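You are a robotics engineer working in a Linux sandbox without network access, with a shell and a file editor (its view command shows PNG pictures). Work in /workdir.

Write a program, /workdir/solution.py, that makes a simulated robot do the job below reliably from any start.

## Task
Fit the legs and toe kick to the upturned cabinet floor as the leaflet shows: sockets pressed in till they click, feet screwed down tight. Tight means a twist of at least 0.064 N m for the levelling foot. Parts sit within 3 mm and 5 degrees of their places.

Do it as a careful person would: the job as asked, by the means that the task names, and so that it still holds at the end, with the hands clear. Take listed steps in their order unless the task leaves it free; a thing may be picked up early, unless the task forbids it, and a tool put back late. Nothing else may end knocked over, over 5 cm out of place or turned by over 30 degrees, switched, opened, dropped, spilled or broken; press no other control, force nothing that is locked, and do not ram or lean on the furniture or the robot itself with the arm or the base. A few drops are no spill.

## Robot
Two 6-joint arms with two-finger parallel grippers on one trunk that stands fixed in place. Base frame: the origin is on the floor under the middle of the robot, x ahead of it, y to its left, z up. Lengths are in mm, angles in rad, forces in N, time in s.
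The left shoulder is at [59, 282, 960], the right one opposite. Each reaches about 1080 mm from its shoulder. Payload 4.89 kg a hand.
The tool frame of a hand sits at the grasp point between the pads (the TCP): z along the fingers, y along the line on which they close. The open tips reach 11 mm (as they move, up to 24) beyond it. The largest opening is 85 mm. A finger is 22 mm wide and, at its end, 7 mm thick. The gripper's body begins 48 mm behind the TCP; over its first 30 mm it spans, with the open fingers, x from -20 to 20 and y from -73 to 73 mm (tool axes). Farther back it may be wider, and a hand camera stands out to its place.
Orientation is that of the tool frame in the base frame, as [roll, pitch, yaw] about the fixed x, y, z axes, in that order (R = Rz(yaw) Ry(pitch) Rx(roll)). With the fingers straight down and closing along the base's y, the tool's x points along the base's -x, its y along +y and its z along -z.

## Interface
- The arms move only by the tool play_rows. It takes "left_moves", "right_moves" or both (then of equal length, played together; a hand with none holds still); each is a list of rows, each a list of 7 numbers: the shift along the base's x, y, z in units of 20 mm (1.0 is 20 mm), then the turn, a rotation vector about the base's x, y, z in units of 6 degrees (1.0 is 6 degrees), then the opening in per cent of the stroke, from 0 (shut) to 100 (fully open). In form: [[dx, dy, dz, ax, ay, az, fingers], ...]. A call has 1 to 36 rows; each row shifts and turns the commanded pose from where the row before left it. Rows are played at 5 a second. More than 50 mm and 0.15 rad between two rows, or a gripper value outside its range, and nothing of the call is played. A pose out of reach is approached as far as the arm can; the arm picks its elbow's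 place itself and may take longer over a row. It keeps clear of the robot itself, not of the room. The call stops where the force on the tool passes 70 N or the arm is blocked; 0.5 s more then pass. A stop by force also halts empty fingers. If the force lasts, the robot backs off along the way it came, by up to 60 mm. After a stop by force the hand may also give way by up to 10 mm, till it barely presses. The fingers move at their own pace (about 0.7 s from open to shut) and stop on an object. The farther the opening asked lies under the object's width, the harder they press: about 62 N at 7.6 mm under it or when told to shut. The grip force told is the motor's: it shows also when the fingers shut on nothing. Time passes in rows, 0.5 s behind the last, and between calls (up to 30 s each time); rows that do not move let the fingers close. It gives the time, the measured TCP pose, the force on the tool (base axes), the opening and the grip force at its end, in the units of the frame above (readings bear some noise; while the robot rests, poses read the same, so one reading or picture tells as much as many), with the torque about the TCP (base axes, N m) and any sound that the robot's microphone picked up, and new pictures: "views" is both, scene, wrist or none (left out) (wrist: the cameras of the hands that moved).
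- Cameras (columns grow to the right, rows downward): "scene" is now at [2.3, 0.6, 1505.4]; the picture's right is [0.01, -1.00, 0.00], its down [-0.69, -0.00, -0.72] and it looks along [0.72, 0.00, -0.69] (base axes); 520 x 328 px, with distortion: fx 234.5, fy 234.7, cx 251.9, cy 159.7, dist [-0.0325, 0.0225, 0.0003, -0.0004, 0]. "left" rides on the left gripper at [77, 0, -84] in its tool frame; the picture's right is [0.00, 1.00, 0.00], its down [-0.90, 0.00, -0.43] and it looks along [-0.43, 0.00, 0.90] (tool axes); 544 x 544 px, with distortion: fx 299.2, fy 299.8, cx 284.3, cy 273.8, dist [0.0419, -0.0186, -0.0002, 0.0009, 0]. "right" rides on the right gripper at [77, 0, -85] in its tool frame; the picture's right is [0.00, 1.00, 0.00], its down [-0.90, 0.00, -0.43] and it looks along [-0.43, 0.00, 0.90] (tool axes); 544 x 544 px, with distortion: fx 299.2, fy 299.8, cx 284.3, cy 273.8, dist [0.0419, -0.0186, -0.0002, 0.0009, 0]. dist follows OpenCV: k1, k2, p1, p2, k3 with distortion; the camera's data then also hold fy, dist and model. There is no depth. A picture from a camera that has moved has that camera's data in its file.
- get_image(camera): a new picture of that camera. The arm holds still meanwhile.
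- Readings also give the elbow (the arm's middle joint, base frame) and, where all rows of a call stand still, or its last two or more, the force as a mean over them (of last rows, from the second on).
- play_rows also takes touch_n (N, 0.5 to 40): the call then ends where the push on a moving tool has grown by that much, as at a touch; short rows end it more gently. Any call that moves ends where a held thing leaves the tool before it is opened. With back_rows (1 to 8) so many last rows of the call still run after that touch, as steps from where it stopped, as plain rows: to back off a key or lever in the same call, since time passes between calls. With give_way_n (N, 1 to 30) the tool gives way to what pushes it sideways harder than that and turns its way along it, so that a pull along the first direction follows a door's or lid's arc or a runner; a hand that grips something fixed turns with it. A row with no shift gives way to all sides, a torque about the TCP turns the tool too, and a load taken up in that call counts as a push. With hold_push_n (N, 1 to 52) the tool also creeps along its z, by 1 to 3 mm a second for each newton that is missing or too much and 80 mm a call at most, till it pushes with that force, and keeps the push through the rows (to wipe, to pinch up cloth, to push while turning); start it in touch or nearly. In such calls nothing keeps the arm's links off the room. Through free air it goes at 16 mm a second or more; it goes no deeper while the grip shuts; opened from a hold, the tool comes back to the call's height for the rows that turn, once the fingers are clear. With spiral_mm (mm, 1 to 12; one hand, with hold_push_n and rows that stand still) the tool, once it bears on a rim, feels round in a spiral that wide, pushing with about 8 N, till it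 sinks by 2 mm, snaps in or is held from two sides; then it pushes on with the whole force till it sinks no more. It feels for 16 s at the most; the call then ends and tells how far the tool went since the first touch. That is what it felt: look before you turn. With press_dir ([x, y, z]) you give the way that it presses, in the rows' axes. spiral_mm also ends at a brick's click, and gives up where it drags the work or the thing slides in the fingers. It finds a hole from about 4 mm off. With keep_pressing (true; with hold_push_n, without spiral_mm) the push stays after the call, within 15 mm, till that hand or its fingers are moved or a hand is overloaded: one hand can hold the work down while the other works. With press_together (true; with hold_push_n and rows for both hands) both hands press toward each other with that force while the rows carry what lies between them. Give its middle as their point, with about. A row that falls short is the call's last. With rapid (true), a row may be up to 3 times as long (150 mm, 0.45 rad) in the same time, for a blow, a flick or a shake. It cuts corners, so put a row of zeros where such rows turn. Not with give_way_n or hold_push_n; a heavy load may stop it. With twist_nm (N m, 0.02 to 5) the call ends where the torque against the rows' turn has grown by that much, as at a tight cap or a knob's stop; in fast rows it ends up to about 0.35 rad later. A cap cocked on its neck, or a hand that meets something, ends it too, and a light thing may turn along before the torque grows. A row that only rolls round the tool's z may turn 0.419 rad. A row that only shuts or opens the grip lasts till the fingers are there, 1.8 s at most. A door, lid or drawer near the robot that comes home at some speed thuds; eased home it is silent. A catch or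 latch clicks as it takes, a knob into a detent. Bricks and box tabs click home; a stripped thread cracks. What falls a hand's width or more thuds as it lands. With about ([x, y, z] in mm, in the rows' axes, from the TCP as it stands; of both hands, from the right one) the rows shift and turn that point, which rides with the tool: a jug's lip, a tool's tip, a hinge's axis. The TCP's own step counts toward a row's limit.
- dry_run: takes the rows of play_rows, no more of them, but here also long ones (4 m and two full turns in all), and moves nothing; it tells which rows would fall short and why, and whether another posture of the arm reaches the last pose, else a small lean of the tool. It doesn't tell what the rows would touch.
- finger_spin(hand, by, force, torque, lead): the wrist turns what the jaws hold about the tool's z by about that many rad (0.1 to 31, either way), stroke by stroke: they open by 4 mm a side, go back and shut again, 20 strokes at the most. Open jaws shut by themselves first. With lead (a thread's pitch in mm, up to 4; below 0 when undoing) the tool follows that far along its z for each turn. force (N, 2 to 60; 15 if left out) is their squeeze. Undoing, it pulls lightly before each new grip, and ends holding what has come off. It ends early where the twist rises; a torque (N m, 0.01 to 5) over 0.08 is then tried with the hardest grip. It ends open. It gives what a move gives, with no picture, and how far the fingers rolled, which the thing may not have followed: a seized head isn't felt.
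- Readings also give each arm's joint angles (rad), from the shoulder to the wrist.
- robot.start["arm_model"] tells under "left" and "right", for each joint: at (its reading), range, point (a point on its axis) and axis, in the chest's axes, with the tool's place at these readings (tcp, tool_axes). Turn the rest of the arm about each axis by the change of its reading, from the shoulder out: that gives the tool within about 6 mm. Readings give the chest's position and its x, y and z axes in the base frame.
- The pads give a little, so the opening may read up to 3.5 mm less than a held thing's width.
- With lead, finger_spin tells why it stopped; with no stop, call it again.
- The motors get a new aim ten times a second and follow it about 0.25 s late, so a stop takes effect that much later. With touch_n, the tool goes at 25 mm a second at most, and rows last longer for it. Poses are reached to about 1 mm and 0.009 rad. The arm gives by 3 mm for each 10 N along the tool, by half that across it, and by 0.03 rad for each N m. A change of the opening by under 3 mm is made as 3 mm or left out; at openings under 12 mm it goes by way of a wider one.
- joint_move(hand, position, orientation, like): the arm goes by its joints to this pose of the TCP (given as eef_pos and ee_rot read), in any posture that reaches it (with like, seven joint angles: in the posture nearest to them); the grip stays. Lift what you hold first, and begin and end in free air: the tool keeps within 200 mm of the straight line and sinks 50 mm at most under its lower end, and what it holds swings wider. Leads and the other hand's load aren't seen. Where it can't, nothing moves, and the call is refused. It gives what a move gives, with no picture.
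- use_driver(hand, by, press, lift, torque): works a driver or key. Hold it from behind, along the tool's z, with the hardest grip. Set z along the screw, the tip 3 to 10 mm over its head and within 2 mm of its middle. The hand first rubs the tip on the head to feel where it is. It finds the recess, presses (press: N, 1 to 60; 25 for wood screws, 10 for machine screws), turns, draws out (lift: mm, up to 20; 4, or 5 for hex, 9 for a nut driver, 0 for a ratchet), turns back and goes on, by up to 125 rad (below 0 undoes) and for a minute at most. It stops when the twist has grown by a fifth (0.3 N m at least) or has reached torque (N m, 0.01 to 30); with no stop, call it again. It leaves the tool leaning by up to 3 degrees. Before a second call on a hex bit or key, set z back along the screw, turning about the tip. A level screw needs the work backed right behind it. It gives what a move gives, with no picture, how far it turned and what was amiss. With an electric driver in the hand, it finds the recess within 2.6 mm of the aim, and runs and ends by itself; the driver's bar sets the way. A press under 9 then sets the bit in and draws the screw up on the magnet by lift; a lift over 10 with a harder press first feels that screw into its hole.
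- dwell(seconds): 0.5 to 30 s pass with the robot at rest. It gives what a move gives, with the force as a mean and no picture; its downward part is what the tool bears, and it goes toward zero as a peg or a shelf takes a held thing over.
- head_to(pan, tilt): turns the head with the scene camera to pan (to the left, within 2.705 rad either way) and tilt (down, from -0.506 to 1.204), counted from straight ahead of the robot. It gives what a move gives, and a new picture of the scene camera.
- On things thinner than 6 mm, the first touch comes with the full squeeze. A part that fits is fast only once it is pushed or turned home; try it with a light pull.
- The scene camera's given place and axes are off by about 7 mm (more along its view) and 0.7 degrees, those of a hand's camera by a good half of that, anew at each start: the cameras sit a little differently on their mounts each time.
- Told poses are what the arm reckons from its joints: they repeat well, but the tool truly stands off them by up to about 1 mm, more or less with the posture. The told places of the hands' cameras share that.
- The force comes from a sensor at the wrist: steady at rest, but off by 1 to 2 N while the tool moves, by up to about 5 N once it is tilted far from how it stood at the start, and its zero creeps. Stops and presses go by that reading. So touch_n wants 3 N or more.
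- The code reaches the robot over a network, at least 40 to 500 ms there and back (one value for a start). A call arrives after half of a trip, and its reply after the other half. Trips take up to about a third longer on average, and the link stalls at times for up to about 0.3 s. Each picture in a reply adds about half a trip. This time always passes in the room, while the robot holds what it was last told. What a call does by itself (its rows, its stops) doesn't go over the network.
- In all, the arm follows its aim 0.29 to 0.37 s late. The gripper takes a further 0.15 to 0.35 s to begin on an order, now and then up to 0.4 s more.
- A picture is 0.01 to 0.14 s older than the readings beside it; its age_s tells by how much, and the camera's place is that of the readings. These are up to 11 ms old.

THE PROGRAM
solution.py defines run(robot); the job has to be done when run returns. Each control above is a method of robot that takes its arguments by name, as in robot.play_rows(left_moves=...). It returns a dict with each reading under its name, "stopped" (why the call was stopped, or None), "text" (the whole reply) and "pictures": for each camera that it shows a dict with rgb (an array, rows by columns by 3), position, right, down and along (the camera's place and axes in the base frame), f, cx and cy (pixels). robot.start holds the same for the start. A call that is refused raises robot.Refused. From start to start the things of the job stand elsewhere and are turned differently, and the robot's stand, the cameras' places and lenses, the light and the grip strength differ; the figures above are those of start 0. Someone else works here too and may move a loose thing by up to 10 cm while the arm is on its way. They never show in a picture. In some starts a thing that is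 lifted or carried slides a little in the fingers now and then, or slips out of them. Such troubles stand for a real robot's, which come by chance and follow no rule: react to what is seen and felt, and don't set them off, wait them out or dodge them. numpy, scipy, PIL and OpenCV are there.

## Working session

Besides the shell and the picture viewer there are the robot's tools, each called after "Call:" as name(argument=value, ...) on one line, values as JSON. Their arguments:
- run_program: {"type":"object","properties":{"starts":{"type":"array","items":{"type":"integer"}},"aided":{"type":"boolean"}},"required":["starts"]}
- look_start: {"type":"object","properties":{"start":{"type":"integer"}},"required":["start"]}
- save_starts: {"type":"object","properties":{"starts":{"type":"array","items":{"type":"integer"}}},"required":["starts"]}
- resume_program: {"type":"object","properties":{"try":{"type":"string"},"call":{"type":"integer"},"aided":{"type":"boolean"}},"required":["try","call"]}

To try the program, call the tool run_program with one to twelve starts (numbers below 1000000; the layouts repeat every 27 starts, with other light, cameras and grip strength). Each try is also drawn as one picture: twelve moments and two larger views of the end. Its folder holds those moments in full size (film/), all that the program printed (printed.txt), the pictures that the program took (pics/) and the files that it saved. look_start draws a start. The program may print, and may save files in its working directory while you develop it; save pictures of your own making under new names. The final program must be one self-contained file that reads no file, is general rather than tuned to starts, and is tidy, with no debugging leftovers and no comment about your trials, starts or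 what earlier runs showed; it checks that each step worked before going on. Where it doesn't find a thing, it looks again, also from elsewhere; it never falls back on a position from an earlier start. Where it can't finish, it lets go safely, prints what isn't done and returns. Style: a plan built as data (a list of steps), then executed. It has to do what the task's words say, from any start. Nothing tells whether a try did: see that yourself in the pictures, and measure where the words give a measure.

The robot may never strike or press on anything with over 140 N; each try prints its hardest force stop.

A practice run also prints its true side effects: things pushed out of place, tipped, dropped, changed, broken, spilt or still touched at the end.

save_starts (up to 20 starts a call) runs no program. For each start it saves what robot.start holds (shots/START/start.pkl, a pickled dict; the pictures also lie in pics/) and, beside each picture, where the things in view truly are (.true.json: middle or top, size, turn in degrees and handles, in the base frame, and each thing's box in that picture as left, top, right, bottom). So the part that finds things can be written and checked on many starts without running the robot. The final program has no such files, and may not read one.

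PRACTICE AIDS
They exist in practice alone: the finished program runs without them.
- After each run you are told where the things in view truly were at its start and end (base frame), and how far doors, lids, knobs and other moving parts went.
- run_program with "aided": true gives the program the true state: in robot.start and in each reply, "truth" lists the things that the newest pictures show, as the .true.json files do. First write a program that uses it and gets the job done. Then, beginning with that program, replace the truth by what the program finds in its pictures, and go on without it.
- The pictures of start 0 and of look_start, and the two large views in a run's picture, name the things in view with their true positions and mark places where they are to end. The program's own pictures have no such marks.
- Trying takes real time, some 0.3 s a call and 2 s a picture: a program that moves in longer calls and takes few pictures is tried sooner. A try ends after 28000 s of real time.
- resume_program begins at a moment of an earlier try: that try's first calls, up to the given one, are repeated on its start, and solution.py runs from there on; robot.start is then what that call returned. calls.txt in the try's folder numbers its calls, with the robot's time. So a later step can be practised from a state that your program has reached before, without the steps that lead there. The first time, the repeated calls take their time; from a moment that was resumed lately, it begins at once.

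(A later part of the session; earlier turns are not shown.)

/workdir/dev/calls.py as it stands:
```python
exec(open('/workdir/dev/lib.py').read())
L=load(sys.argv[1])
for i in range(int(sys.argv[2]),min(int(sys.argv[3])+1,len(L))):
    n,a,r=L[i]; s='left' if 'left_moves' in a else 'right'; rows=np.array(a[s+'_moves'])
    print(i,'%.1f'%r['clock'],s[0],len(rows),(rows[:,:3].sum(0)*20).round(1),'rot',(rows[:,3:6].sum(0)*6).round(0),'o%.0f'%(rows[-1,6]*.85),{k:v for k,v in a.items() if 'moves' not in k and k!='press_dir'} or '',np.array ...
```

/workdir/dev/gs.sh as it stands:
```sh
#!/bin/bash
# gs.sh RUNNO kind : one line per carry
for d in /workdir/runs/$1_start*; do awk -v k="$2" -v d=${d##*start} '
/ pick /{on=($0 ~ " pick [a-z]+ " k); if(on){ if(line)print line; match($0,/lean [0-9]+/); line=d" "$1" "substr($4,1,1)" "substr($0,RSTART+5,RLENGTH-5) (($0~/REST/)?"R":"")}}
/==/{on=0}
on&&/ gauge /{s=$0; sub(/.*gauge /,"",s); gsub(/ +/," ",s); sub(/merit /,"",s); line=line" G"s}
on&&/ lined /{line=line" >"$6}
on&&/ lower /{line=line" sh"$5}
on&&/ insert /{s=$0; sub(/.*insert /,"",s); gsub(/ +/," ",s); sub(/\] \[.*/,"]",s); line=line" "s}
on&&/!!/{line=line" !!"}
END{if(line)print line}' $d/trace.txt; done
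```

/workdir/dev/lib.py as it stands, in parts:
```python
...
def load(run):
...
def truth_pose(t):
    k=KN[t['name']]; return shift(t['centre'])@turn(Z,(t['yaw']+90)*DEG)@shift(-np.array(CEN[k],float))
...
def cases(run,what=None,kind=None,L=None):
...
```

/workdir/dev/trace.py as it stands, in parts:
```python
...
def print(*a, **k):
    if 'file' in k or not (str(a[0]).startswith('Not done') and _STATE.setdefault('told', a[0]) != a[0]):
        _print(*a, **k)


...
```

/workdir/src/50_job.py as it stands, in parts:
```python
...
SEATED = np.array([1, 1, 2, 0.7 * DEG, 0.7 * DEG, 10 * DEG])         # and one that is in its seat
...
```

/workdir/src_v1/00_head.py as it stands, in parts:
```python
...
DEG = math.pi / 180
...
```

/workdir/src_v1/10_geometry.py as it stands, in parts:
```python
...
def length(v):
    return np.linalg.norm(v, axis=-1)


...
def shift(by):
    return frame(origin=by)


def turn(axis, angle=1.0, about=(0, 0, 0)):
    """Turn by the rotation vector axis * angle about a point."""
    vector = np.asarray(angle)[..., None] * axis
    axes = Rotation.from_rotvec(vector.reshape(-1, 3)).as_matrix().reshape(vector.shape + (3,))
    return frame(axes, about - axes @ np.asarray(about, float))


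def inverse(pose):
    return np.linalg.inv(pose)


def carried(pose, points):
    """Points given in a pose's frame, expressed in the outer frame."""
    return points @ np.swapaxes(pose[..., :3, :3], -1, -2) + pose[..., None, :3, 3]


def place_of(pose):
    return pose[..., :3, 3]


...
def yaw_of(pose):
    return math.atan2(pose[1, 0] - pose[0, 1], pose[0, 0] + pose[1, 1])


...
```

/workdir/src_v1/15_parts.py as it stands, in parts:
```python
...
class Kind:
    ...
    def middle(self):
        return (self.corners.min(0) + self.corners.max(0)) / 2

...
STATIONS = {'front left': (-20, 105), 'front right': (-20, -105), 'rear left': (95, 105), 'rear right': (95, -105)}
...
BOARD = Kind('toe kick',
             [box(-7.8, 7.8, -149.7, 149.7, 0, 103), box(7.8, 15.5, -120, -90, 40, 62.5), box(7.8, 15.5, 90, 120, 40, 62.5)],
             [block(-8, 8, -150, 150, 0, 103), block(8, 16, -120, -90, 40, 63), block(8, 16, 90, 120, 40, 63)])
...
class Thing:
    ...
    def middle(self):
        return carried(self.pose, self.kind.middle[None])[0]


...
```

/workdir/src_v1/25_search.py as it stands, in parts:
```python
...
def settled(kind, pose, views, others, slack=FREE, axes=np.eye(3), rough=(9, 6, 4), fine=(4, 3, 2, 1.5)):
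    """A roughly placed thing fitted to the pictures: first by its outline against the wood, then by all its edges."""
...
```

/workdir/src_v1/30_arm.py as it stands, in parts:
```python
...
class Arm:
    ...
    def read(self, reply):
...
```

View /workdir/v.png

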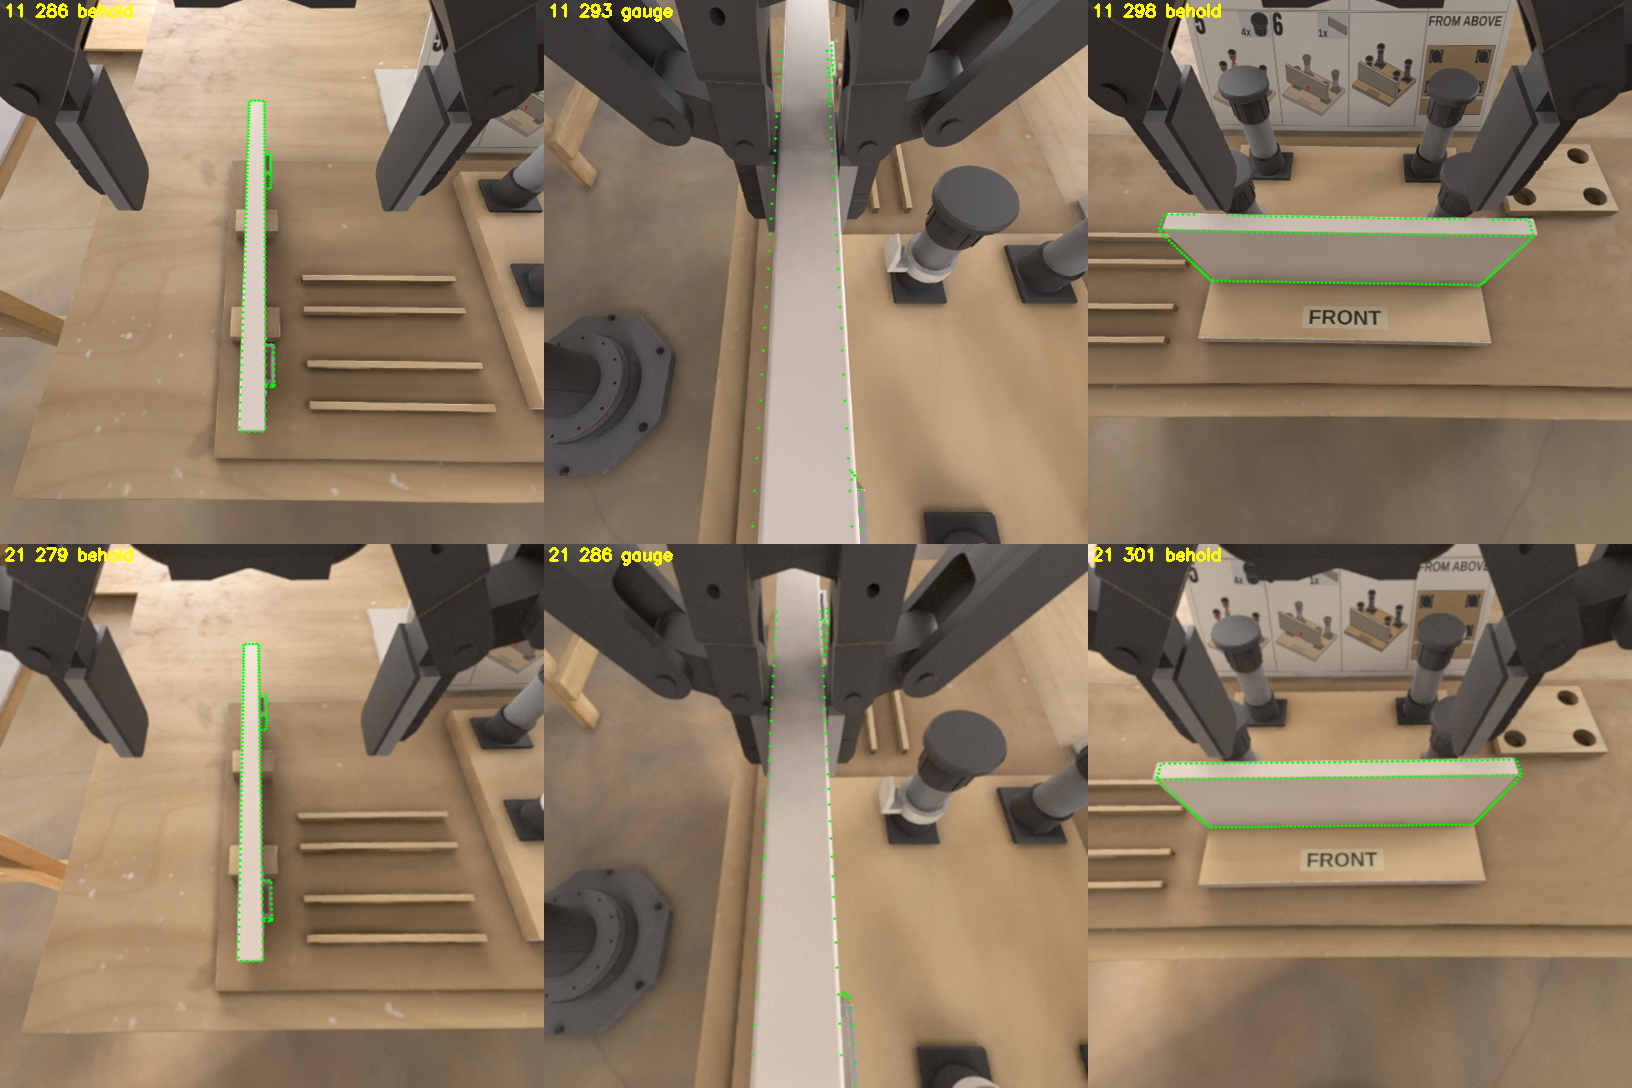

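```bash
cd /workdir; cat > dev/b3.py <<'EOF'
exec(open('/workdir/dev/lib.py').read())
def true_panel(T):
    P=[];Q=[]
    tp=[t for t in T if t['name']=='cabinet floor panel'][0]; p0=truth_pose(tp)
    for t in T:
        if t['name'] in('leg socket',):
            l=carried(inverse(p0),np.array([t['centre']]))[0]
            st=min(STATIONS.values(),key=lambda s:length(l[:2]-s)); P.append(st);Q.append(t['centre'][:2])
    P.append((0,0));Q.append(tp['centre'][:2])
    P,Q=np.array(P,float),np.array(Q,float)
    f=lambda v:(carried(shift([v[0],v[1],768])@turn(Z,v[2]),np.c_[P,0*P[:,0]])[:,:2]-Q).ravel()
    v=least_squares(f,[*tp['centre'][:2],0]).x
    return shift([v[0],v[1],768])@turn(Z,v[2])
if __name__=='__main__':
  for s in sys.argv[2:]:
    run=f'{sys.argv[1]}_start{s}'
    c=[c for c in cases(run,kind='toe kick') if 'view' in c and c['what']=='behold'][-1]
    T=c['reply']['truth']; P=true_panel(T)
    tb=truth_pose([t for t in T if t['name']=='toe kick board'][0])
    out=[]
    for slack in (SEATED,np.array([3,5,0.5,0.5*DEG,0.5*DEG,3*DEG])):
        t=max((settled(BOARD,c['pose'],[c['view']],c['others'],slack,**k) for k in ({}, {'rough': (), 'fine': (8, 6, 4, 3, 2, 1.5)})),key=lambda t:t.merit)
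        l=inverse(c['panel'])@t.pose
        out.append('%s yaw %.1f m %.2f'%((carried(l,BOARD.middle[None])[0]-BOARD.middle-[-64,0,0]).round(1),yaw_of(l)/DEG,t.merit))
    print(s,'truth',(place_of(inverse(P)@tb)-[-64,0,0]).round(1),*out,'panel err',(place_of(c['panel']-P)).round(1),'%.1f'%((yaw_of(c['panel'])-yaw_of(P))/DEG),'clips',[round(t['yaw']+90-yaw_of(P)/DEG,1) for t in T if 'clip' in t['name']],sep=' | ')
EOF
python dev/b3.py 013 1 3 4 9 10 11 13 15 17 21 24 26
```

```text
1 | truth | [ 0.4 -0.2  0.5] | [ 0.6 -0.2  1. ] yaw 0.3 m 0.94 | [ 1.1 -0.4  0.1] yaw 0.4 m 0.93 | panel err | [-0.9 -2.  -0. ] | 0.0 | clips | [0.3, -0.7]
3 | truth | [-0.6 -0.3  0.5] | [ 0.3 -0.3  0.9] yaw 0.4 m 0.95 | [ 0.7 -0.5  0.2] yaw 0.5 m 0.93 | panel err | [ 0.8 -0.7  0. ] | -0.2 | clips | [0.2, 0.2]
4 | truth | [-0.6  0.7  0.5] | [0.3 1.1 0.5] yaw 0.4 m 0.92 | [0.4 1.5 0.1] yaw 0.2 m 0.92 | panel err | [-1.3  1.3 -0. ] | 0.2 | clips | [-0.8, -0.8]
9 | truth | [0.  0.6 0.5] | [-0.   0.1  0.7] yaw 0.0 m 0.95 | [0.3 0.1 0.1] yaw -0.0 m 0.93 | panel err | [-1.6 -0.7  0. ] | 0.0 | clips | [-0.1, -0.1]
10 | truth | [ 1.  -2.   0.5] | [ 1.6 -0.8  1. ] yaw 0.4 m 0.94 | [ 2.  -1.2  0.2] yaw 0.5 m 0.92 | panel err | [ 0.2 -1.8 -0. ] | 0.1 | clips | [0.0, 1.0]
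11 | truth | [ 0.  -3.4  0.5] | [ 0.9 -2.1  0.6] yaw -0.4 m 0.92 | [ 1.  -3.2  0.1] yaw 0.0 m 0.93 | panel err | [ 1.  -1.5  0. ] | -0.1 | clips | [3.5, 3.5]
13 | truth | [ 1.  -0.1  0.5] | [1.1 0.  0.9] yaw 0.2 m 0.94 | [ 1.5 -0.1  0.1] yaw 0.2 m 0.92 | panel err | [-0.   0.4  0.1] | -0.2 | clips | [-0.1, -0.1]
15 | truth | [-0.  -0.7  0.5] | [ 0.4 -0.4  0.8] yaw -0.2 m 0.95 | [ 0.7 -0.8  0.1] yaw -0.1 m 0.93 | panel err | [-0.7 -1.8 -0. ] | -0.0 | clips | [1.0, -0.0]
17 | truth | [-0.5  0.8  0.5] | [0.3 0.3 0.9] yaw 0.1 m 0.94 | [0.7 0.5 0.1] yaw 0.0 m 0.92 | panel err | [-0.5 -0.1  0. ] | 0.2 | clips | [-0.1, -0.1]
21 | truth | [0.4 2.8 0.5] | [0.9 1.8 0.7] yaw 0.4 m 0.92 | [1.  2.6 0.1] yaw 0.1 m 0.92 | panel err | [-0.9 -1.7  0. ] | 0.2 | clips | [-2.4, -2.4]
24 | truth | [ 1.4 -2.2  0.5] | [ 1.9 -1.   1.1] yaw -0.3 m 0.92 | [ 2.3 -1.6  0.1] yaw -0.0 m 0.91 | panel err | [ 0.8 -0.6  0. ] | 0.1 | clips | [1.3, 1.3]
26 | truth | [-0.  -0.1  0.5] | [0.5 0.3 0.9] yaw 0.0 m 0.94 | [1.  0.7 0.1] yaw -0.1 m 0.93 | panel err | [-0.8 -0.6 -0. ] | -0.0 | clips | [0.9, 0.9]
```

```bash
cd /workdir; grep -h "hold_push_n': 50" runs/013_start*/trace.txt | cut -c1-200 | awk '{print}' | sed "s/play 0 {'hold_push_n': 50, 'press_dir': \[0, 0, -1\]//" | head -60; grep -n -B3 -A6 "70 N\|force on" runs/013_start9/trace.txt | cut -c1-220 | head -40
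```

```text
[33 135]     } z 800.1 F [-12.   -5.   49.2] Tz 0.02 w 36.1  snap
[48 173]     } z 798.1 F [-15.8   5.2  49.6] Tz 0.26 w 38.9  snap
[62 204]     } z 795.8 F [-12.6   5.6  49.2] Tz 0.06 w 38.9  snap
[77 242]     } z 800.6 F [-14.8   4.4  49.6] Tz -0.02 w 36.1  snap
[33 133]     } z 800.3 F [-14.4  -6.   50.4] Tz -0.08 w 36.0  snap
[48 169]     } z 799.5 F [-15.    5.3  50.9] Tz 0.01 w 36.0  snap
[73 228]     } z 800.0 F [-12.9   9.2  48.7] Tz -0.07 w 36.0  snap
[88 260]     } z 797.6 F [-13.1   4.7  51. ] Tz 0.08 w 38.9  snap
[33 143]     } z 800.5 F [-8.4 -3.2 50.8] Tz -0.31 w 36.0  snap
[49 186]     } z 800.1 F [-13.4   3.1  50.5] Tz -0.20 w 36.0  snap
[64 228]     } z 800.2 F [-14.4  -3.3  48.8] Tz 0.00 w 36.0  snap
[78 266]     } z 797.6 F [-12.6   7.1  49.4] Tz 0.19 w 38.8  snap
[33 140]     } z 801.0 F [-10.3  -4.3  50. ] Tz -0.30 w 36.0  snap
[48 178]     } z 799.9 F [-11.2   5.5  49.5] Tz -0.04 w 36.0  snap
[63 211]     } z 800.3 F [-11.2   8.4  49.2] Tz -0.11 w 36.0  snap
[78 244]     } z 799.3 F [-14.8   3.   49.8] Tz 0.13 w 36.0  snap
[33 132]     } z 801.0 F [-15.8  -4.3  50. ] Tz 0.02 w 36.1  snap
[48 169]     } z 799.9 F [-14.9   7.6  50.9] Tz 0.02 w 36.1  snap
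[64 208]     } z 800.8 F [-15.1  -4.   49.1] Tz 0.00 w 36.1  snap
[79 244]     } z 795.2 F [-15.1   6.8  51.5] Tz -0.05 w 38.9  snap
[33 142]     } z 800.3 F [-11.9  -7.4  49.2] Tz -0.26 w 36.0  snap
[48 180]     } z 797.5 F [-11.5  -0.1  50.2] Tz 0.41 w 38.8  snap
[63 221]     } z 800.1 F [-15.2  -1.6  48. ] Tz 0.24 w 36.0  snap
[78 260]     } z 800.4 F [-13.9  11.8  50.2] Tz 0.06 w 36.4  snap
[33 140]     } z 800.2 F [-12.2  -4.2  47.3] Tz 0.20 w 36.0  snap
[48 180]     } z 796.1 F [-13.9   4.9  47.7] Tz -0.03 w 38.9  snap
[62 215]     } z 801.3 F [-11.5   5.1  49. ] Tz -0.12 w 36.0  snap
[76 248]     } z 796.0 F [-14.    6.   47.6] Tz 0.09 w 38.9  snap
[33 135]     } z 796.7 F [-15.5  -4.8  49.6] Tz 0.03 w 38.9  snap
[49 172]     } z 800.3 F [-13.6   4.3  49.4] Tz 0.33 w 36.0  snap
[64 206]     } z 800.6 F [-12.6   5.9  50.3] Tz -0.19 w 36.0  snap
[78 236]     } z 797.7 F [-3.5  0.3  3.2] Tz 0.11 w 38.9 stopped in row 6 (left hand): the force on the tool passed i snap
[33 142]     } z 800.1 F [-14.6  -6.1  50. ] Tz -0.06 w 36.0  snap
[49 182]     } z 796.1 F [-12.3   2.   49.3] Tz -0.18 w 38.7  snap
[63 216]     } z 796.4 F [-13.4   5.4  49.6] Tz 0.03 w 38.7  snap
[77 250]     } z 796.1 F [-14.5   4.7  48.6] Tz 0.08 w 38.7  snap
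[33 145]     } z 800.8 F [-11.2  -0.3  48.9] Tz 0.02 w 35.8  snap
[49 186]     } z 800.2 F [-14.7   5.2  49.7] Tz 0.07 w 35.8  snap
[64 222]     } z 800.7 F [-12.4   6.4  49.1] Tz 0.10 w 35.8  snap
[84 278]     } z 800.0 F [-15.5   5.4  49.9] Tz 0.07 w 35.8  snap
[43 168]     } z 797.6 F [-16.1  -3.2  49.4] Tz -0.37 w 38.7  snap
[58 207]     } z 799.6 F [-10.4   1.6  49.1] Tz -0.05 w 36.1  snap
[74 247]     } z 799.9 F [-14.9  -0.7  50.4] Tz -0.01 w 36.1  snap
[90 284]     } z 799.7 F [-15.7   6.6  49.4] Tz 0.24 w 36.1  snap
[33 139]     } z 800.0 F [-17.9  -4.6  51.3] Tz 0.04 w 36.0  snap
[48 178]     } z 799.6 F [-11.3   1.6  49.4] Tz 0.07 w 36.0  snap
[63 212]     } z 800.0 F [-13.8   9.7  48.8] Tz 0.08 w 36.0  snap
[77 245]     } z 799.7 F [-2.2  0.5 -0.2] Tz 0.00 w 36.0 stopped in row 5 (left hand): the force on the tool passed i snap
68-[74 238]   track [ 0.4 -0.3 -0.2] [-0.   0.   0.2] merit 0.76 n 80
69-[75 241]   lined up lean 0 part (-20.0 105.0 0.0 y0.0 t0.0)
70-[76 244]   lower short 7.0 F [ 0.6 -0.1 -1.6] stopped in row 7 (le 
71:[77 245]     play 0 {'hold_push_n': 50, 'press_dir': [0, 0, -1]} z 799.7 F [-2.2  0.5 -0.2] Tz 0.00 w 36.0 stopped in row 5 (left hand): the force on the tool passed i snap
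72-[77 245]   insert True [-0.2 -0.4 -0.3] [ 0.  0. -0.]
73-[79 249]   track [-0.5 -0.1  0.2] [-0.  -0.  -0.1] merit 0.90 n 145
74-[79 249]   behold socket [0.1 0.  0. ] [ 0. -0.  0.] merit 0.73 local (-19.9 105.0 0.0 y0.0 t0.0)
75-[79 249]   accepted
76-[79 249] == put in the rear left leg
77-[79 249]   pick right leg (760.0 -453.8 750.7 y-16.6 t0.4) lean 10 w 32.0 cost 1.3 
```

```bash
cd /workdir; for s in 10 15; do grep -n -B8 -A16 "slipped" runs/013_start$s/trace.txt | grep -v track | cut -c1-330; echo; done; python dev/calls.py 013_start10 118 123 200;  python dev/calls.py 013_start15 136 141 200
```

```text
104-[114 329]   behold leg [-0.3  0.5  0.5] [-0.  -0.  -3.8] merit 0.83 local (94.7 -104.6 11.0 y-3.8 t0.0)
105-[114 329]   accepted
106-[114 329] == put in the front left leg
107-[114 329]   pick right leg (830.3 -290.4 750.6 y44.4 t0.2) lean 10 w 32.0 cost 1.1 
108-[115 334]   behold leg [-0.6  0.1 -0. ] [-0.1  0.1  0.6] merit 0.80 local (52.2 -319.7 -17.0 y44.8 t0.0)
109-[120 344]   lifted w 31.7
110-[121 347]     play 14 {} z 874.6 F [-0.5 -0.1 -0.2] Tz 0.02 w 23.0 stopped in row 10 (right hand): the held thing left the tool 
111:[122 348]   !! line_up Setback a leg slipped out of the fingers 
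112:[122 348]   RECOVER a leg slipped out of the fingers
113-[122 348]   look_around [821. -13. 855.]
115-[126 357]   loose leg (824.5 -146.6 750.2 y2.8 t0.2) 0.82; unexpl [[613.0, -221.0, 763.0]]
116-[126 357]   pick right leg (824.5 -146.6 750.2 y2.8 t0.2) lean 10 w 32.0 cost 1.2 
117-[127 365]   behold leg [-0.5 -0.5  0. ] [-0.2  0.1 -2.1] merit 0.75 local (47.4 -176.3 -17.2 y0.5 t0.0)
118-[132 375]   lifted w 32.0
119-[133 379]   gauge [0.1 0.1 0.2] [-0.1 -0.  -0.7] merit 0.69
121-[134 381]   lined up lean 10 part (-20.0 105.0 10.5 y0.0 t0.0)
122-[135 384]   lower short 0.3 F [-0.7  0.5  1.5] stopped in row 12 (r 
123-[135 384]   insert True [0.3 0.3 0.3] [-0.3  0.1  0.4]
125-[137 388]   behold leg [ 0.1 -0.   0.8] [-0.1 -0.   0.7] merit 0.83 local (-19.9 105.0 11.3 y0.7 t0.1)
126-[137 388]   accepted
127-[137 388] == put in the front right leg
128-[137 388]   pick right leg (975.8 -261.5 756.3 y39.4 t89.3) lean 11 w 32.0 cost 12.1 REST (-127.0 21.4 16.0 y150.0 t90.0)

120-[129 379]   lined up lean 10 part (-127.0 21.4 16.0 y50.0 t90.0)
121-[130 381]   lower short 0.5 F [-0.7  0.7  1.6] stopped in row 7 (ri 
123-[132 384]   behold leg [-0.3 -0.8  0.8] [1.1 0.6 0.1] merit 0.71 local (-127.3 20.6 16.8 y50.7 t91.0)
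124-[132 384]   pick right leg (648.1 -49.8 784.5 y51.0 t91.0) lean 41 w 32.0 cost 6.4 
125-[133 392]   behold leg [ 0.3 -0.2 -1. ] [-0.2 -1.3 -0.3] merit 0.68 local (-127.0 20.4 15.8 y50.9 t89.8)
126-[138 402]   lifted w 31.6
127-[139 404]     play 19 {} z 857.7 F [-0.8 -0.9  0.3] Tz -0.07 w 23.2 stopped in row 5 (right hand): the held thing left the tool; 
128:[140 405]   !! line_up Setback a leg slipped out of the fingers 
129:[140 405]   RECOVER a leg slipped out of the fingers
130-[140 405]   look_around [692. -95. 842.]
132-[144 414]   loose leg (652.1 -50.0 783.3 y-13.6 t89.8) 0.78; unexpl []
133-[144 414]   pick right leg (652.1 -50.0 783.3 y-13.6 t89.8) lean 40 w 32.0 cost 6.3 
134-[145 427]   behold leg [ 0.6 -0.1 -0.5] [ 0.2 -0.9 -0. ] merit 0.71 local (-122.9 20.1 14.9 y-13.2 t89.1)
135-[150 436]   lifted w 31.1
136-[151 441]   gauge [ 0.4  1.4 -0.4] [0.3 0.  0.9] merit 0.66
138-[152 445]   lined up lean 50 part (-19.8 -104.7 10.5 y-0.0 t0.0)
139-[153 447]   lower short 16.4 F [-0.2 -0.2 -1. ] stopped in row 7 (ri 
140-[154 449]     play 0 {'hold_push_n': 10.0, 'press_dir': [0, 0, -1]} z 836.6 F [-0.6  0.7  7.4] Tz -0.14 w 31.1  
141-[155 450]   insert True [0.9 0.6 2.6] [-0.  -0.1 -0.1]
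143-[157 454]   behold leg [0.3 0.2 0.4] [ 0.  -0.   0.3] merit 0.75 local (-19.5 -104.5 10.9 y0.3 t0.0)
144-[157 454]   accepted
145-[157 454] == slide on the front right clip

118 341.0 r 3 [0. 0. 0.] rot [0. 0. 0.] o23  [ 827.1 -289.6  812.5] F [-0.5 -0.3  2.6] Tz 0.02 w 31.7  
119 342.7 r 5 [ 0.  0. 14.] rot [0. 0. 0.] o23  [ 826.8 -289.5  825.4] F [-0.5  0.1 -0.7] Tz 0.00 w 31.7  
120 344.0 r 3 [ 0.3 -0.1 12.1] rot [ 0. -0.  0.] o23  [ 827.3 -289.6  837.7] F [-0.2  0.2 -1.3] Tz 0.01 w 31.7  
121 346.6 r 17 [-14.  422.8  44.5] rot [ 0. -0. 15.] o23 {'views': 'wrist'} [818.4 -13.4 874.6] F [-0.5 -0.1 -0.2] Tz 0.02 w 23.0 stopped in row 10 (right hand): the held thing left the tool; the commanded pose is now the measured one 
122 347.8 r 2 [-6.7 -1.8 39.4] rot [0. 0. 0.] o23  [811.  -14.8 914.1] F [-0.6  0.  -0.6] Tz 0.00 w 23.0  
123 349.9 r 7 [-50.2 -67.9  50.9] rot [ -1.  10. -15.] o85 {'views': 'wrist'} [761.1 -82.8 965.3] F [ 0.1  0.5 -0.3] Tz 0.00 w 85.3  
136 398.8 r 3 [0. 0. 0.] rot [0. 0. 0.] o23  [696.6 -78.2 796.3] F [-0.3 -1.6 -0.4] Tz -0.12 w 31.6  
137 400.5 r 5 [ 0.  0. 14.] rot [0. 0. 0.] o23  [696.4 -78.2 810.6] F [-0.1 -1.6 -1.2] Tz -0.12 w 31.6  
138 401.8 r 3 [ 0.2  0.  10.7] rot [ 0.  0. -0.] o23  [696.7 -78.3 820.7] F [-0.4 -1.2 -0.7] Tz -0.11 w 31.6  
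139 403.6 r 22 [  77.6 -122.2   55.3] rot [-31. -85.   5.] o23 {'views': 'wrist'} [ 700.4 -100.1  857.7] F [-0.8 -0.9  0.3] Tz -0.07 w 23.2 stopped in row 5 (right hand): the held thing left the tool; the commanded pose is now the measured one 
140 404.8 r 2 [14.5 -9.6 36. ] rot [0. 0. 0.] o23  [ 714.4 -109.7  893.8] F [-0.6 -1.3 -0.1] Tz -0.09 w 23.5  
141 407.3 r 9 [-82.2 -55.4  71.2] rot [-10. -24.  23.] o85 {'views': 'wrist'} [ 632.4 -165.5  964.6] F [-0.2 -0.4  0.2] Tz -0.01 w 85.1  
```

```bash
cd /workdir; cat > dev/tz.py <<'EOF'
exec(open('/workdir/dev/lib.py').read())
import collections
for d in sorted(glob.glob(f'/workdir/runs/{sys.argv[1]}_start*'),key=lambda d:int(d.split('start')[1])):
    out=[];heard=collections.Counter();last=None;mx=0
    with open(d+'/log.pkl','rb') as f:
        while True:
            try: n,a,r=pickle.load(f)
            except EOFError: break
            if r.get('heard'): heard[r['heard']]+=1
            s='left' if 'left_moves' in a else 'right'
            if a.get('twist_nm')==0.3: last=(r[s+'_torque'][2],bool(r['stopped']))
            elif last and 'twist_nm' not in a: out.append('%.2f%s'%(last[0],'*'*last[1])); last=None
    print(d.split('start')[1],out,dict(heard))
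EOF
python dev/tz.py 013; for k in socket leg clip foot; do dev/gs.sh 013 $k; done | grep -o "G\[[^]]*\] \[[^]]*\] [0-9.]*" | python -c "
import sys,re,numpy as np
A=np.array([[float(x) for x in re.findall(r'-?\d+\.?\d*',l)] for l in sys.stdin])
print(len(A)); n=np.linalg.norm(A[:,:3],axis=1); t=np.linalg.norm(A[:,3:5],axis=1)
np.set_printoptions(suppress=True,linewidth=200)
print(A[(n>2)|(t>2)|(A[:,6]<0.5)])"
```

```text
1 ['0.26', '0.19', '0.24*', '0.17'] {'snap': 4}
3 ['0.26*', '0.33', '0.32', '0.13'] {'snap': 4}
4 ['0.21', '0.17*', '0.14', '0.21'] {'snap': 4}
9 ['0.23*', '0.27', '0.20', '0.17*'] {'snap': 4}
10 ['0.17', '0.12', '0.30*', '0.22', '0.01*'] {'snap': 4}
11 ['0.22', '0.23*', '0.16', '0.14', '0.08*'] {'snap': 4}
13 ['0.25*', '0.09*', '0.21', '0.23*'] {'snap': 4}
15 ['0.16', '0.12*', '0.27', '0.17'] {'snap': 4}
17 ['0.14', '0.08', '0.23', '0.24*', '0.15*'] {'snap': 4}
21 ['0.23', '0.21*', '0.27', '0.25'] {'snap': 4}
24 ['0.14', '0.29', '0.18', '0.13*'] {'snap': 4}
26 ['0.29', '0.18', '0.18', '0.22'] {'snap': 4}
178
[[ 2.4  -0.1  -1.3   0.    0.1  -0.2   0.55]
 [-0.2  -3.   -0.8  -0.   -0.2   0.6   0.64]
 [ 2.4  -1.2  -1.   -0.    0.1  -0.3   0.65]
 [ 2.1   1.1  -0.8  -0.1   0.    0.1   0.56]
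 [ 0.6  -2.8  -0.5   0.   -0.2   0.6   0.64]
 [ 0.6  -3.   -0.5   0.    0.2   0.1   0.62]
 [ 0.3   1.4  -0.8   1.5  -0.6  -0.1   0.49]
 [ 0.4  -1.6   0.8   0.3   0.1  -2.2   0.46]
 [ 1.2  -1.4  -0.9  -0.1   0.2  -0.4   0.63]
 [ 2.1  -0.4  -0.9  -0.   -0.1  -0.    0.58]
 [-0.3  -2.5  -0.8  -0.1   0.1   0.5   0.65]
 [ 0.5   0.4  -7.7   0.    0.    3.1   0.66]
 [ 1.4   1.1  -1.1   0.4  -0.1   2.2   0.74]
 [ 2.5  -0.3  -0.7   0.1  -0.    0.4   0.71]
 [ 1.3  -0.1  -2.5   3.1  -1.8  -0.3   0.77]
 [ 0.6   1.2  -0.2  -2.7   1.3  -0.4   0.67]
 [-0.7   1.   -0.2   2.3   1.2   0.3   0.72]
 [ 1.1  -0.2  -3.9   0.   -0.   -3.    0.79]
 [ 0.   -1.3   0.7   0.8   2.7   0.2   0.68]
 [ 1.7  -1.9   0.6  -1.6  -2.1  -4.6   0.83]
 [ 1.6  -1.4  -0.7   0.   -0.1  -0.6   0.8 ]
 [-2.   -1.9   0.4  -0.1  -0.1   0.    0.81]
 [ 2.2  -0.4  -0.7   0.1   0.2  -0.2   0.84]
 [ 2.3   0.6  -0.8  -0.   -0.1   0.1   0.85]
 [-1.2   1.3  -1.2   0.1  -0.    0.4   0.85]
 [-2.7   0.2   0.2   0.    0.   -0.7   0.86]
 [-1.8  -0.7   0.5  -0.5   2.8  -2.    0.65]]
```

```bash
cd /workdir; for s in 10 11 17 13; do echo "--- $s"; sed -n '/screw down/,/straighten/p' runs/013_start$s/trace.txt | grep -v "track\|behold" | python -c "
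import sys,re
L=sys.stdin.read().split('\n'); blocks=[]
for l in L:
    if '==' in l: blocks.append([l])
    elif l: blocks[-1].append(l)
for b in blocks[:-1]:
    k=[i for i,l in enumerate(b) if '0.3}' in l]
    print(b[0].split(']')[1], b[1].split(']')[1][10:])
    for l in b[k[0]-1:]:
        m=re.search(r'\[(\d+) .*play (\d+) .*: ([\d.]+)} z ([\d.]+) F (\[.*\]) Tz (\S+) w \S+ (stopped in row \d+)?',l)
        print('   ',m[1],m[2],m[3],m[4],m[6],m[7] or '',end=';') if m else print('\n',l[:100])
    print()
"; done
```

```text
--- 10
 == screw down the front right foot  right lean 0 span 5.6 entry 5.6
    248 29 0.09 891.1 0.03 stopped in row 29;    249 1 0.3 891.1 0.08 ;    250 1 0.3 891.1 0.12 ;    251 1 0.3 891.1 0.12 ;    252 1 0.3 891.0 0.12 ;    253 1 0.3 891.0 0.17 ;
 == screw down the rear right foot  right lean 5 span 3.9 entry 3.1
    269 29 0.09 889.4 0.01 stopped in row 29;    270 1 0.3 889.4 0.10 ;    271 1 0.3 889.4 0.12 ;    272 1 0.3 889.3 0.12 ;    274 1 0.3 890.6 0.12 ;    275 1 0.3 890.6 0.12 ;    276 1 0.3 890.6 0.30 stopped in row 3;
 == screw down the front left foot  left lean 0 span 5.5 entry 5.5
    291 29 0.09 890.7 0.03 stopped in row 29;    292 1 0.3 890.7 0.08 ;    293 1 0.3 890.6 0.09 ;    294 1 0.3 890.6 0.10 ;    295 1 0.3 890.6 0.22 ;
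 == screw down the rear left foot  left lean 0 span 5.6 entry 5.6
    308 29 0.09 891.5 -0.01 stopped in row 29;    309 1 0.3 891.5 0.06 ;    310 1 0.3 891.5 0.08 ;    311 1 0.3 891.4 0.11 ;    312 1 0.3 891.1 0.09 ;    313 1 0.3 891.1 0.01 stopped in row 3;
--- 11
 == screw down the front right foot  right lean 0 span 5.6 entry 5.6
    211 29 0.09 891.2 0.06 stopped in row 29;    212 1 0.3 891.1 0.11 ;    213 1 0.3 891.0 0.12 ;    214 1 0.3 891.0 0.12 ;    215 1 0.3 890.9 0.13 ;    216 1 0.3 890.9 0.22 ;
 == screw down the rear right foot  right lean 0 span 5.5 entry 5.5
    231 29 0.09 890.8 0.18 stopped in row 3;    232 1 0.3 890.8 0.23 stopped in row 3;
 == screw down the front left foot  left lean 0 span 5.6 entry 5.6
    246 29 0.09 891.1 0.01 stopped in row 28;    247 1 0.3 890.9 0.08 ;    248 1 0.3 890.8 0.09 ;    249 1 0.3 890.8 0.11 ;    250 1 0.3 890.8 0.12 ;    251 1 0.3 890.7 0.12 ;    252 1 0.3 890.7 0.16 ;
 == screw down the rear left foot  left lean 5 span 2.4 entry 1.8
    274 29 0.09 890.2 0.01 stopped in row 28;    275 1 0.3 890.1 0.10 ;    276 1 0.3 890.1 0.13 ;    277 1 0.3 890.0 0.14 ;    279 1 0.3 891.0 0.08 stopped in row 4;
--- 17
 == screw down the front right foot  right lean 0 span 5.6 entry 5.6
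    226 29 0.09 891.6 -0.01 stopped in row 29;    227 1 0.3 891.6 0.06 ;    228 1 0.3 891.5 0.08 ;    229 1 0.3 891.5 0.09 ;    230 1 0.3 891.5 0.10 ;    231 1 0.3 891.4 0.14 ;
 == screw down the rear right foot  right lean 5 span 3.9 entry 3.1
    247 29 0.09 890.0 0.00 stopped in row 29;    248 1 0.3 890.0 0.08 ;    250 1 0.3 890.7 0.02 ;    251 1 0.3 890.7 0.08 ;    252 1 0.3 890.7 0.09 ;    253 1 0.3 890.6 0.10 ;    254 1 0.3 890.6 0.11 ;    255 1 0.3 890.6 0.23 ;
 == screw down the front left foot  left lean 0 span 5.6 entry 5.6
    269 29 0.09 890.9 0.02 stopped in row 29;    270 1 0.3 890.8 0.10 ;    271 1 0.3 890.8 0.12 ;    272 1 0.3 890.8 0.12 ;    273 1 0.3 890.8 0.13 ;    274 1 0.3 890.8 0.15 ;    275 1 0.3 890.8 0.24 stopped in row 3;
 == screw down the rear left foot  left lean 0 span 5.6 entry 5.6
    289 29 0.09 891.1 0.01 stopped in row 5;    290 1 0.3 891.0 0.15 stopped in row 3;
--- 13
 == screw down the front right foot  right lean 0 span 5.5 entry 5.5
    227 29 0.09 891.1 0.00 stopped in row 29;    228 1 0.3 891.1 0.10 ;    229 1 0.3 891.0 0.08 ;    230 1 0.3 891.0 0.10 ;    231 1 0.3 891.0 0.10 ;    232 1 0.3 890.9 0.15 ;    233 1 0.3 890.9 0.25 stopped in row 3;
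 == screw down the rear right foot  right lean 10 span 2.3 entry 1.7
    257 29 0.09 890.5 -0.01 stopped in row 14;    258 1 0.3 890.5 0.06 ;    259 1 0.3 890.5 0.06 ;    260 1 0.3 890.4 0.11 ;    261 1 0.3 890.4 0.09 ;    262 1 0.3 890.4 0.12 ;    263 1 0.3 890.4 0.08 ;    264 1 0.3 890.3 0.10 ;    265 1 0.3 890.4 0.09 stopped in row 3;
 == screw down the front left foot  left lean 0 span 5.6 entry 5.6
    279 29 0.09 891.3 0.00 stopped in row 29;    280 1 0.3 891.3 0.06 ;    281 1 0.3 891.3 0.07 ;    282 1 0.3 891.3 0.09 ;    283 1 0.3 891.2 0.08 ;    284 1 0.3 891.2 0.21 ;
 == screw down the rear left foot  left lean 15 span 2.1 entry 1.7
    310 29 0.09 890.8 -0.06 stopped in row 5;    311 1 0.3 890.8 0.01 ;    312 1 0.3 890.8 0.05 ;    313 1 0.3 890.7 0.06 ;    314 1 0.3 890.7 0.04 ;    315 1 0.3 890.7 0.23 stopped in row 3;
```

```bash
cd /workdir; for d in runs/012_start* runs/013_start*; do echo -n "${d##*/}: "; awk '/==/{st=$0; sub(/.*== /,"",st)} /RECOVER/{r=$0; sub(/.*RECOVER /,"",r); printf "%s {%s: %s}  ", $1, st, r} END{print ""}' $d/trace.txt; done; python - <<'EOF'
exec(open('/workdir/dev/lib.py').read())
L=load('013_start11')
print([k for k in L[0][2].keys()])
EOF
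```

```text
012_start0: 
012_start14: [95 {press in the front left socket: the socket is held fast}  [108 {press in the front left socket: the socket is held fast}  [215 {set on the front left foot: the fingers did not close on the foot}  [287 {screw down the rear right foot: a foot is not where it was}  [291 {screw down the rear right foot: the right hand has no clear way}  [291 {screw down the rear right foot: the right hand has no clear way}  [291 {screw down the rear right foot: the right hand has no clear way}  [291 {screw down the rear right foot: the right hand has no clear way}  
012_start2: [206 {set on the front right foot: a foot is not where it was}  
012_start5: [27 {press in the rear right socket: the fingers met something on their way to a socket}  [104 {put in the rear left leg: the leg cannot be set down as it is held}  [256 {screw down the rear right foot: the right hand has no clear way}  [256 {screw down the rear right foot: the right hand has no clear way}  [256 {screw down the rear right foot: the right hand has no clear way}  [256 {screw down the rear right foot: the right hand has no clear way}  [256 {screw down the rear right foot: the right hand has no clear way}  [256 {screw down the rear right foot: the right hand has no clear way}  
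012_start7: [61 {press in the front right socket: the fingers met something on their way to a socket}  [284 {screw down the rear left foot: the left hand has no clear way}  [284 {screw down the rear left foot: the left hand has no clear way}  [284 {screw down the rear left foot: the left hand has no clear way}  [284 {screw down the rear left foot: the left hand has no clear way}  [284 {screw down the rear left foot: the left hand has no clear way}  [284 {screw down the rear left foot: the left hand has no clear way}  [284 {screw down the rear left foot: the left hand has no clear way}  
012_start8: [100 {put in the rear left leg: the leg cannot be set down as it is held}  [295 {screw down the rear left foot: the left hand has no clear way}  [295 {screw down the rear left foot: the left hand has no clear way}  [295 {screw down the rear left foot: the left hand has no clear way}  [295 {screw down the rear left foot: the left hand has no clear way}  [295 {screw down the rear left foot: the left hand has no clear way}  [295 {screw down the rear left foot: the left hand has no clear way}  [295 {screw down the rear left foot: the left hand has no clear way}  
013_start1: 
013_start10: [59 {press in the front right socket: the fingers did not close on the socket}  [122 {put in the front left leg: a leg slipped out of the fingers}  [148 {put in the front right leg: a leg is not where it was}  
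013_start11: [129 {slide on the front right clip: a clip is not where it was}  
013_start13: 
013_start15: [140 {put in the front right leg: a leg slipped out of the fingers}  
013_start17: 
013_start21: 
013_start24: 
013_start26: 
013_start3: [70 {press in the front left socket: a socket is not where it was}  
013_start4: [27 {press in the rear right socket: the fingers met something on their way to a socket}  [139 {put in the front right leg: a leg is not where it was}  
013_start9: 
['stopped', 'text', 'clock', 'left_eef_pos', 'left_ee_rot', 'left_force', 'left_torque', 'left_grip_width', 'left_grip_force', 'left_joint angles', 'left_elbow', 'right_eef_pos', 'right_ee_rot', 'right_force', 'right_torque', 'right_grip_width', 'right_grip_force', 'right_joint angles', 'right_elbow', 'chest position', 'chest axes', 'head pan, tilt', 'truth', 'pictures', 'arm_model']
```

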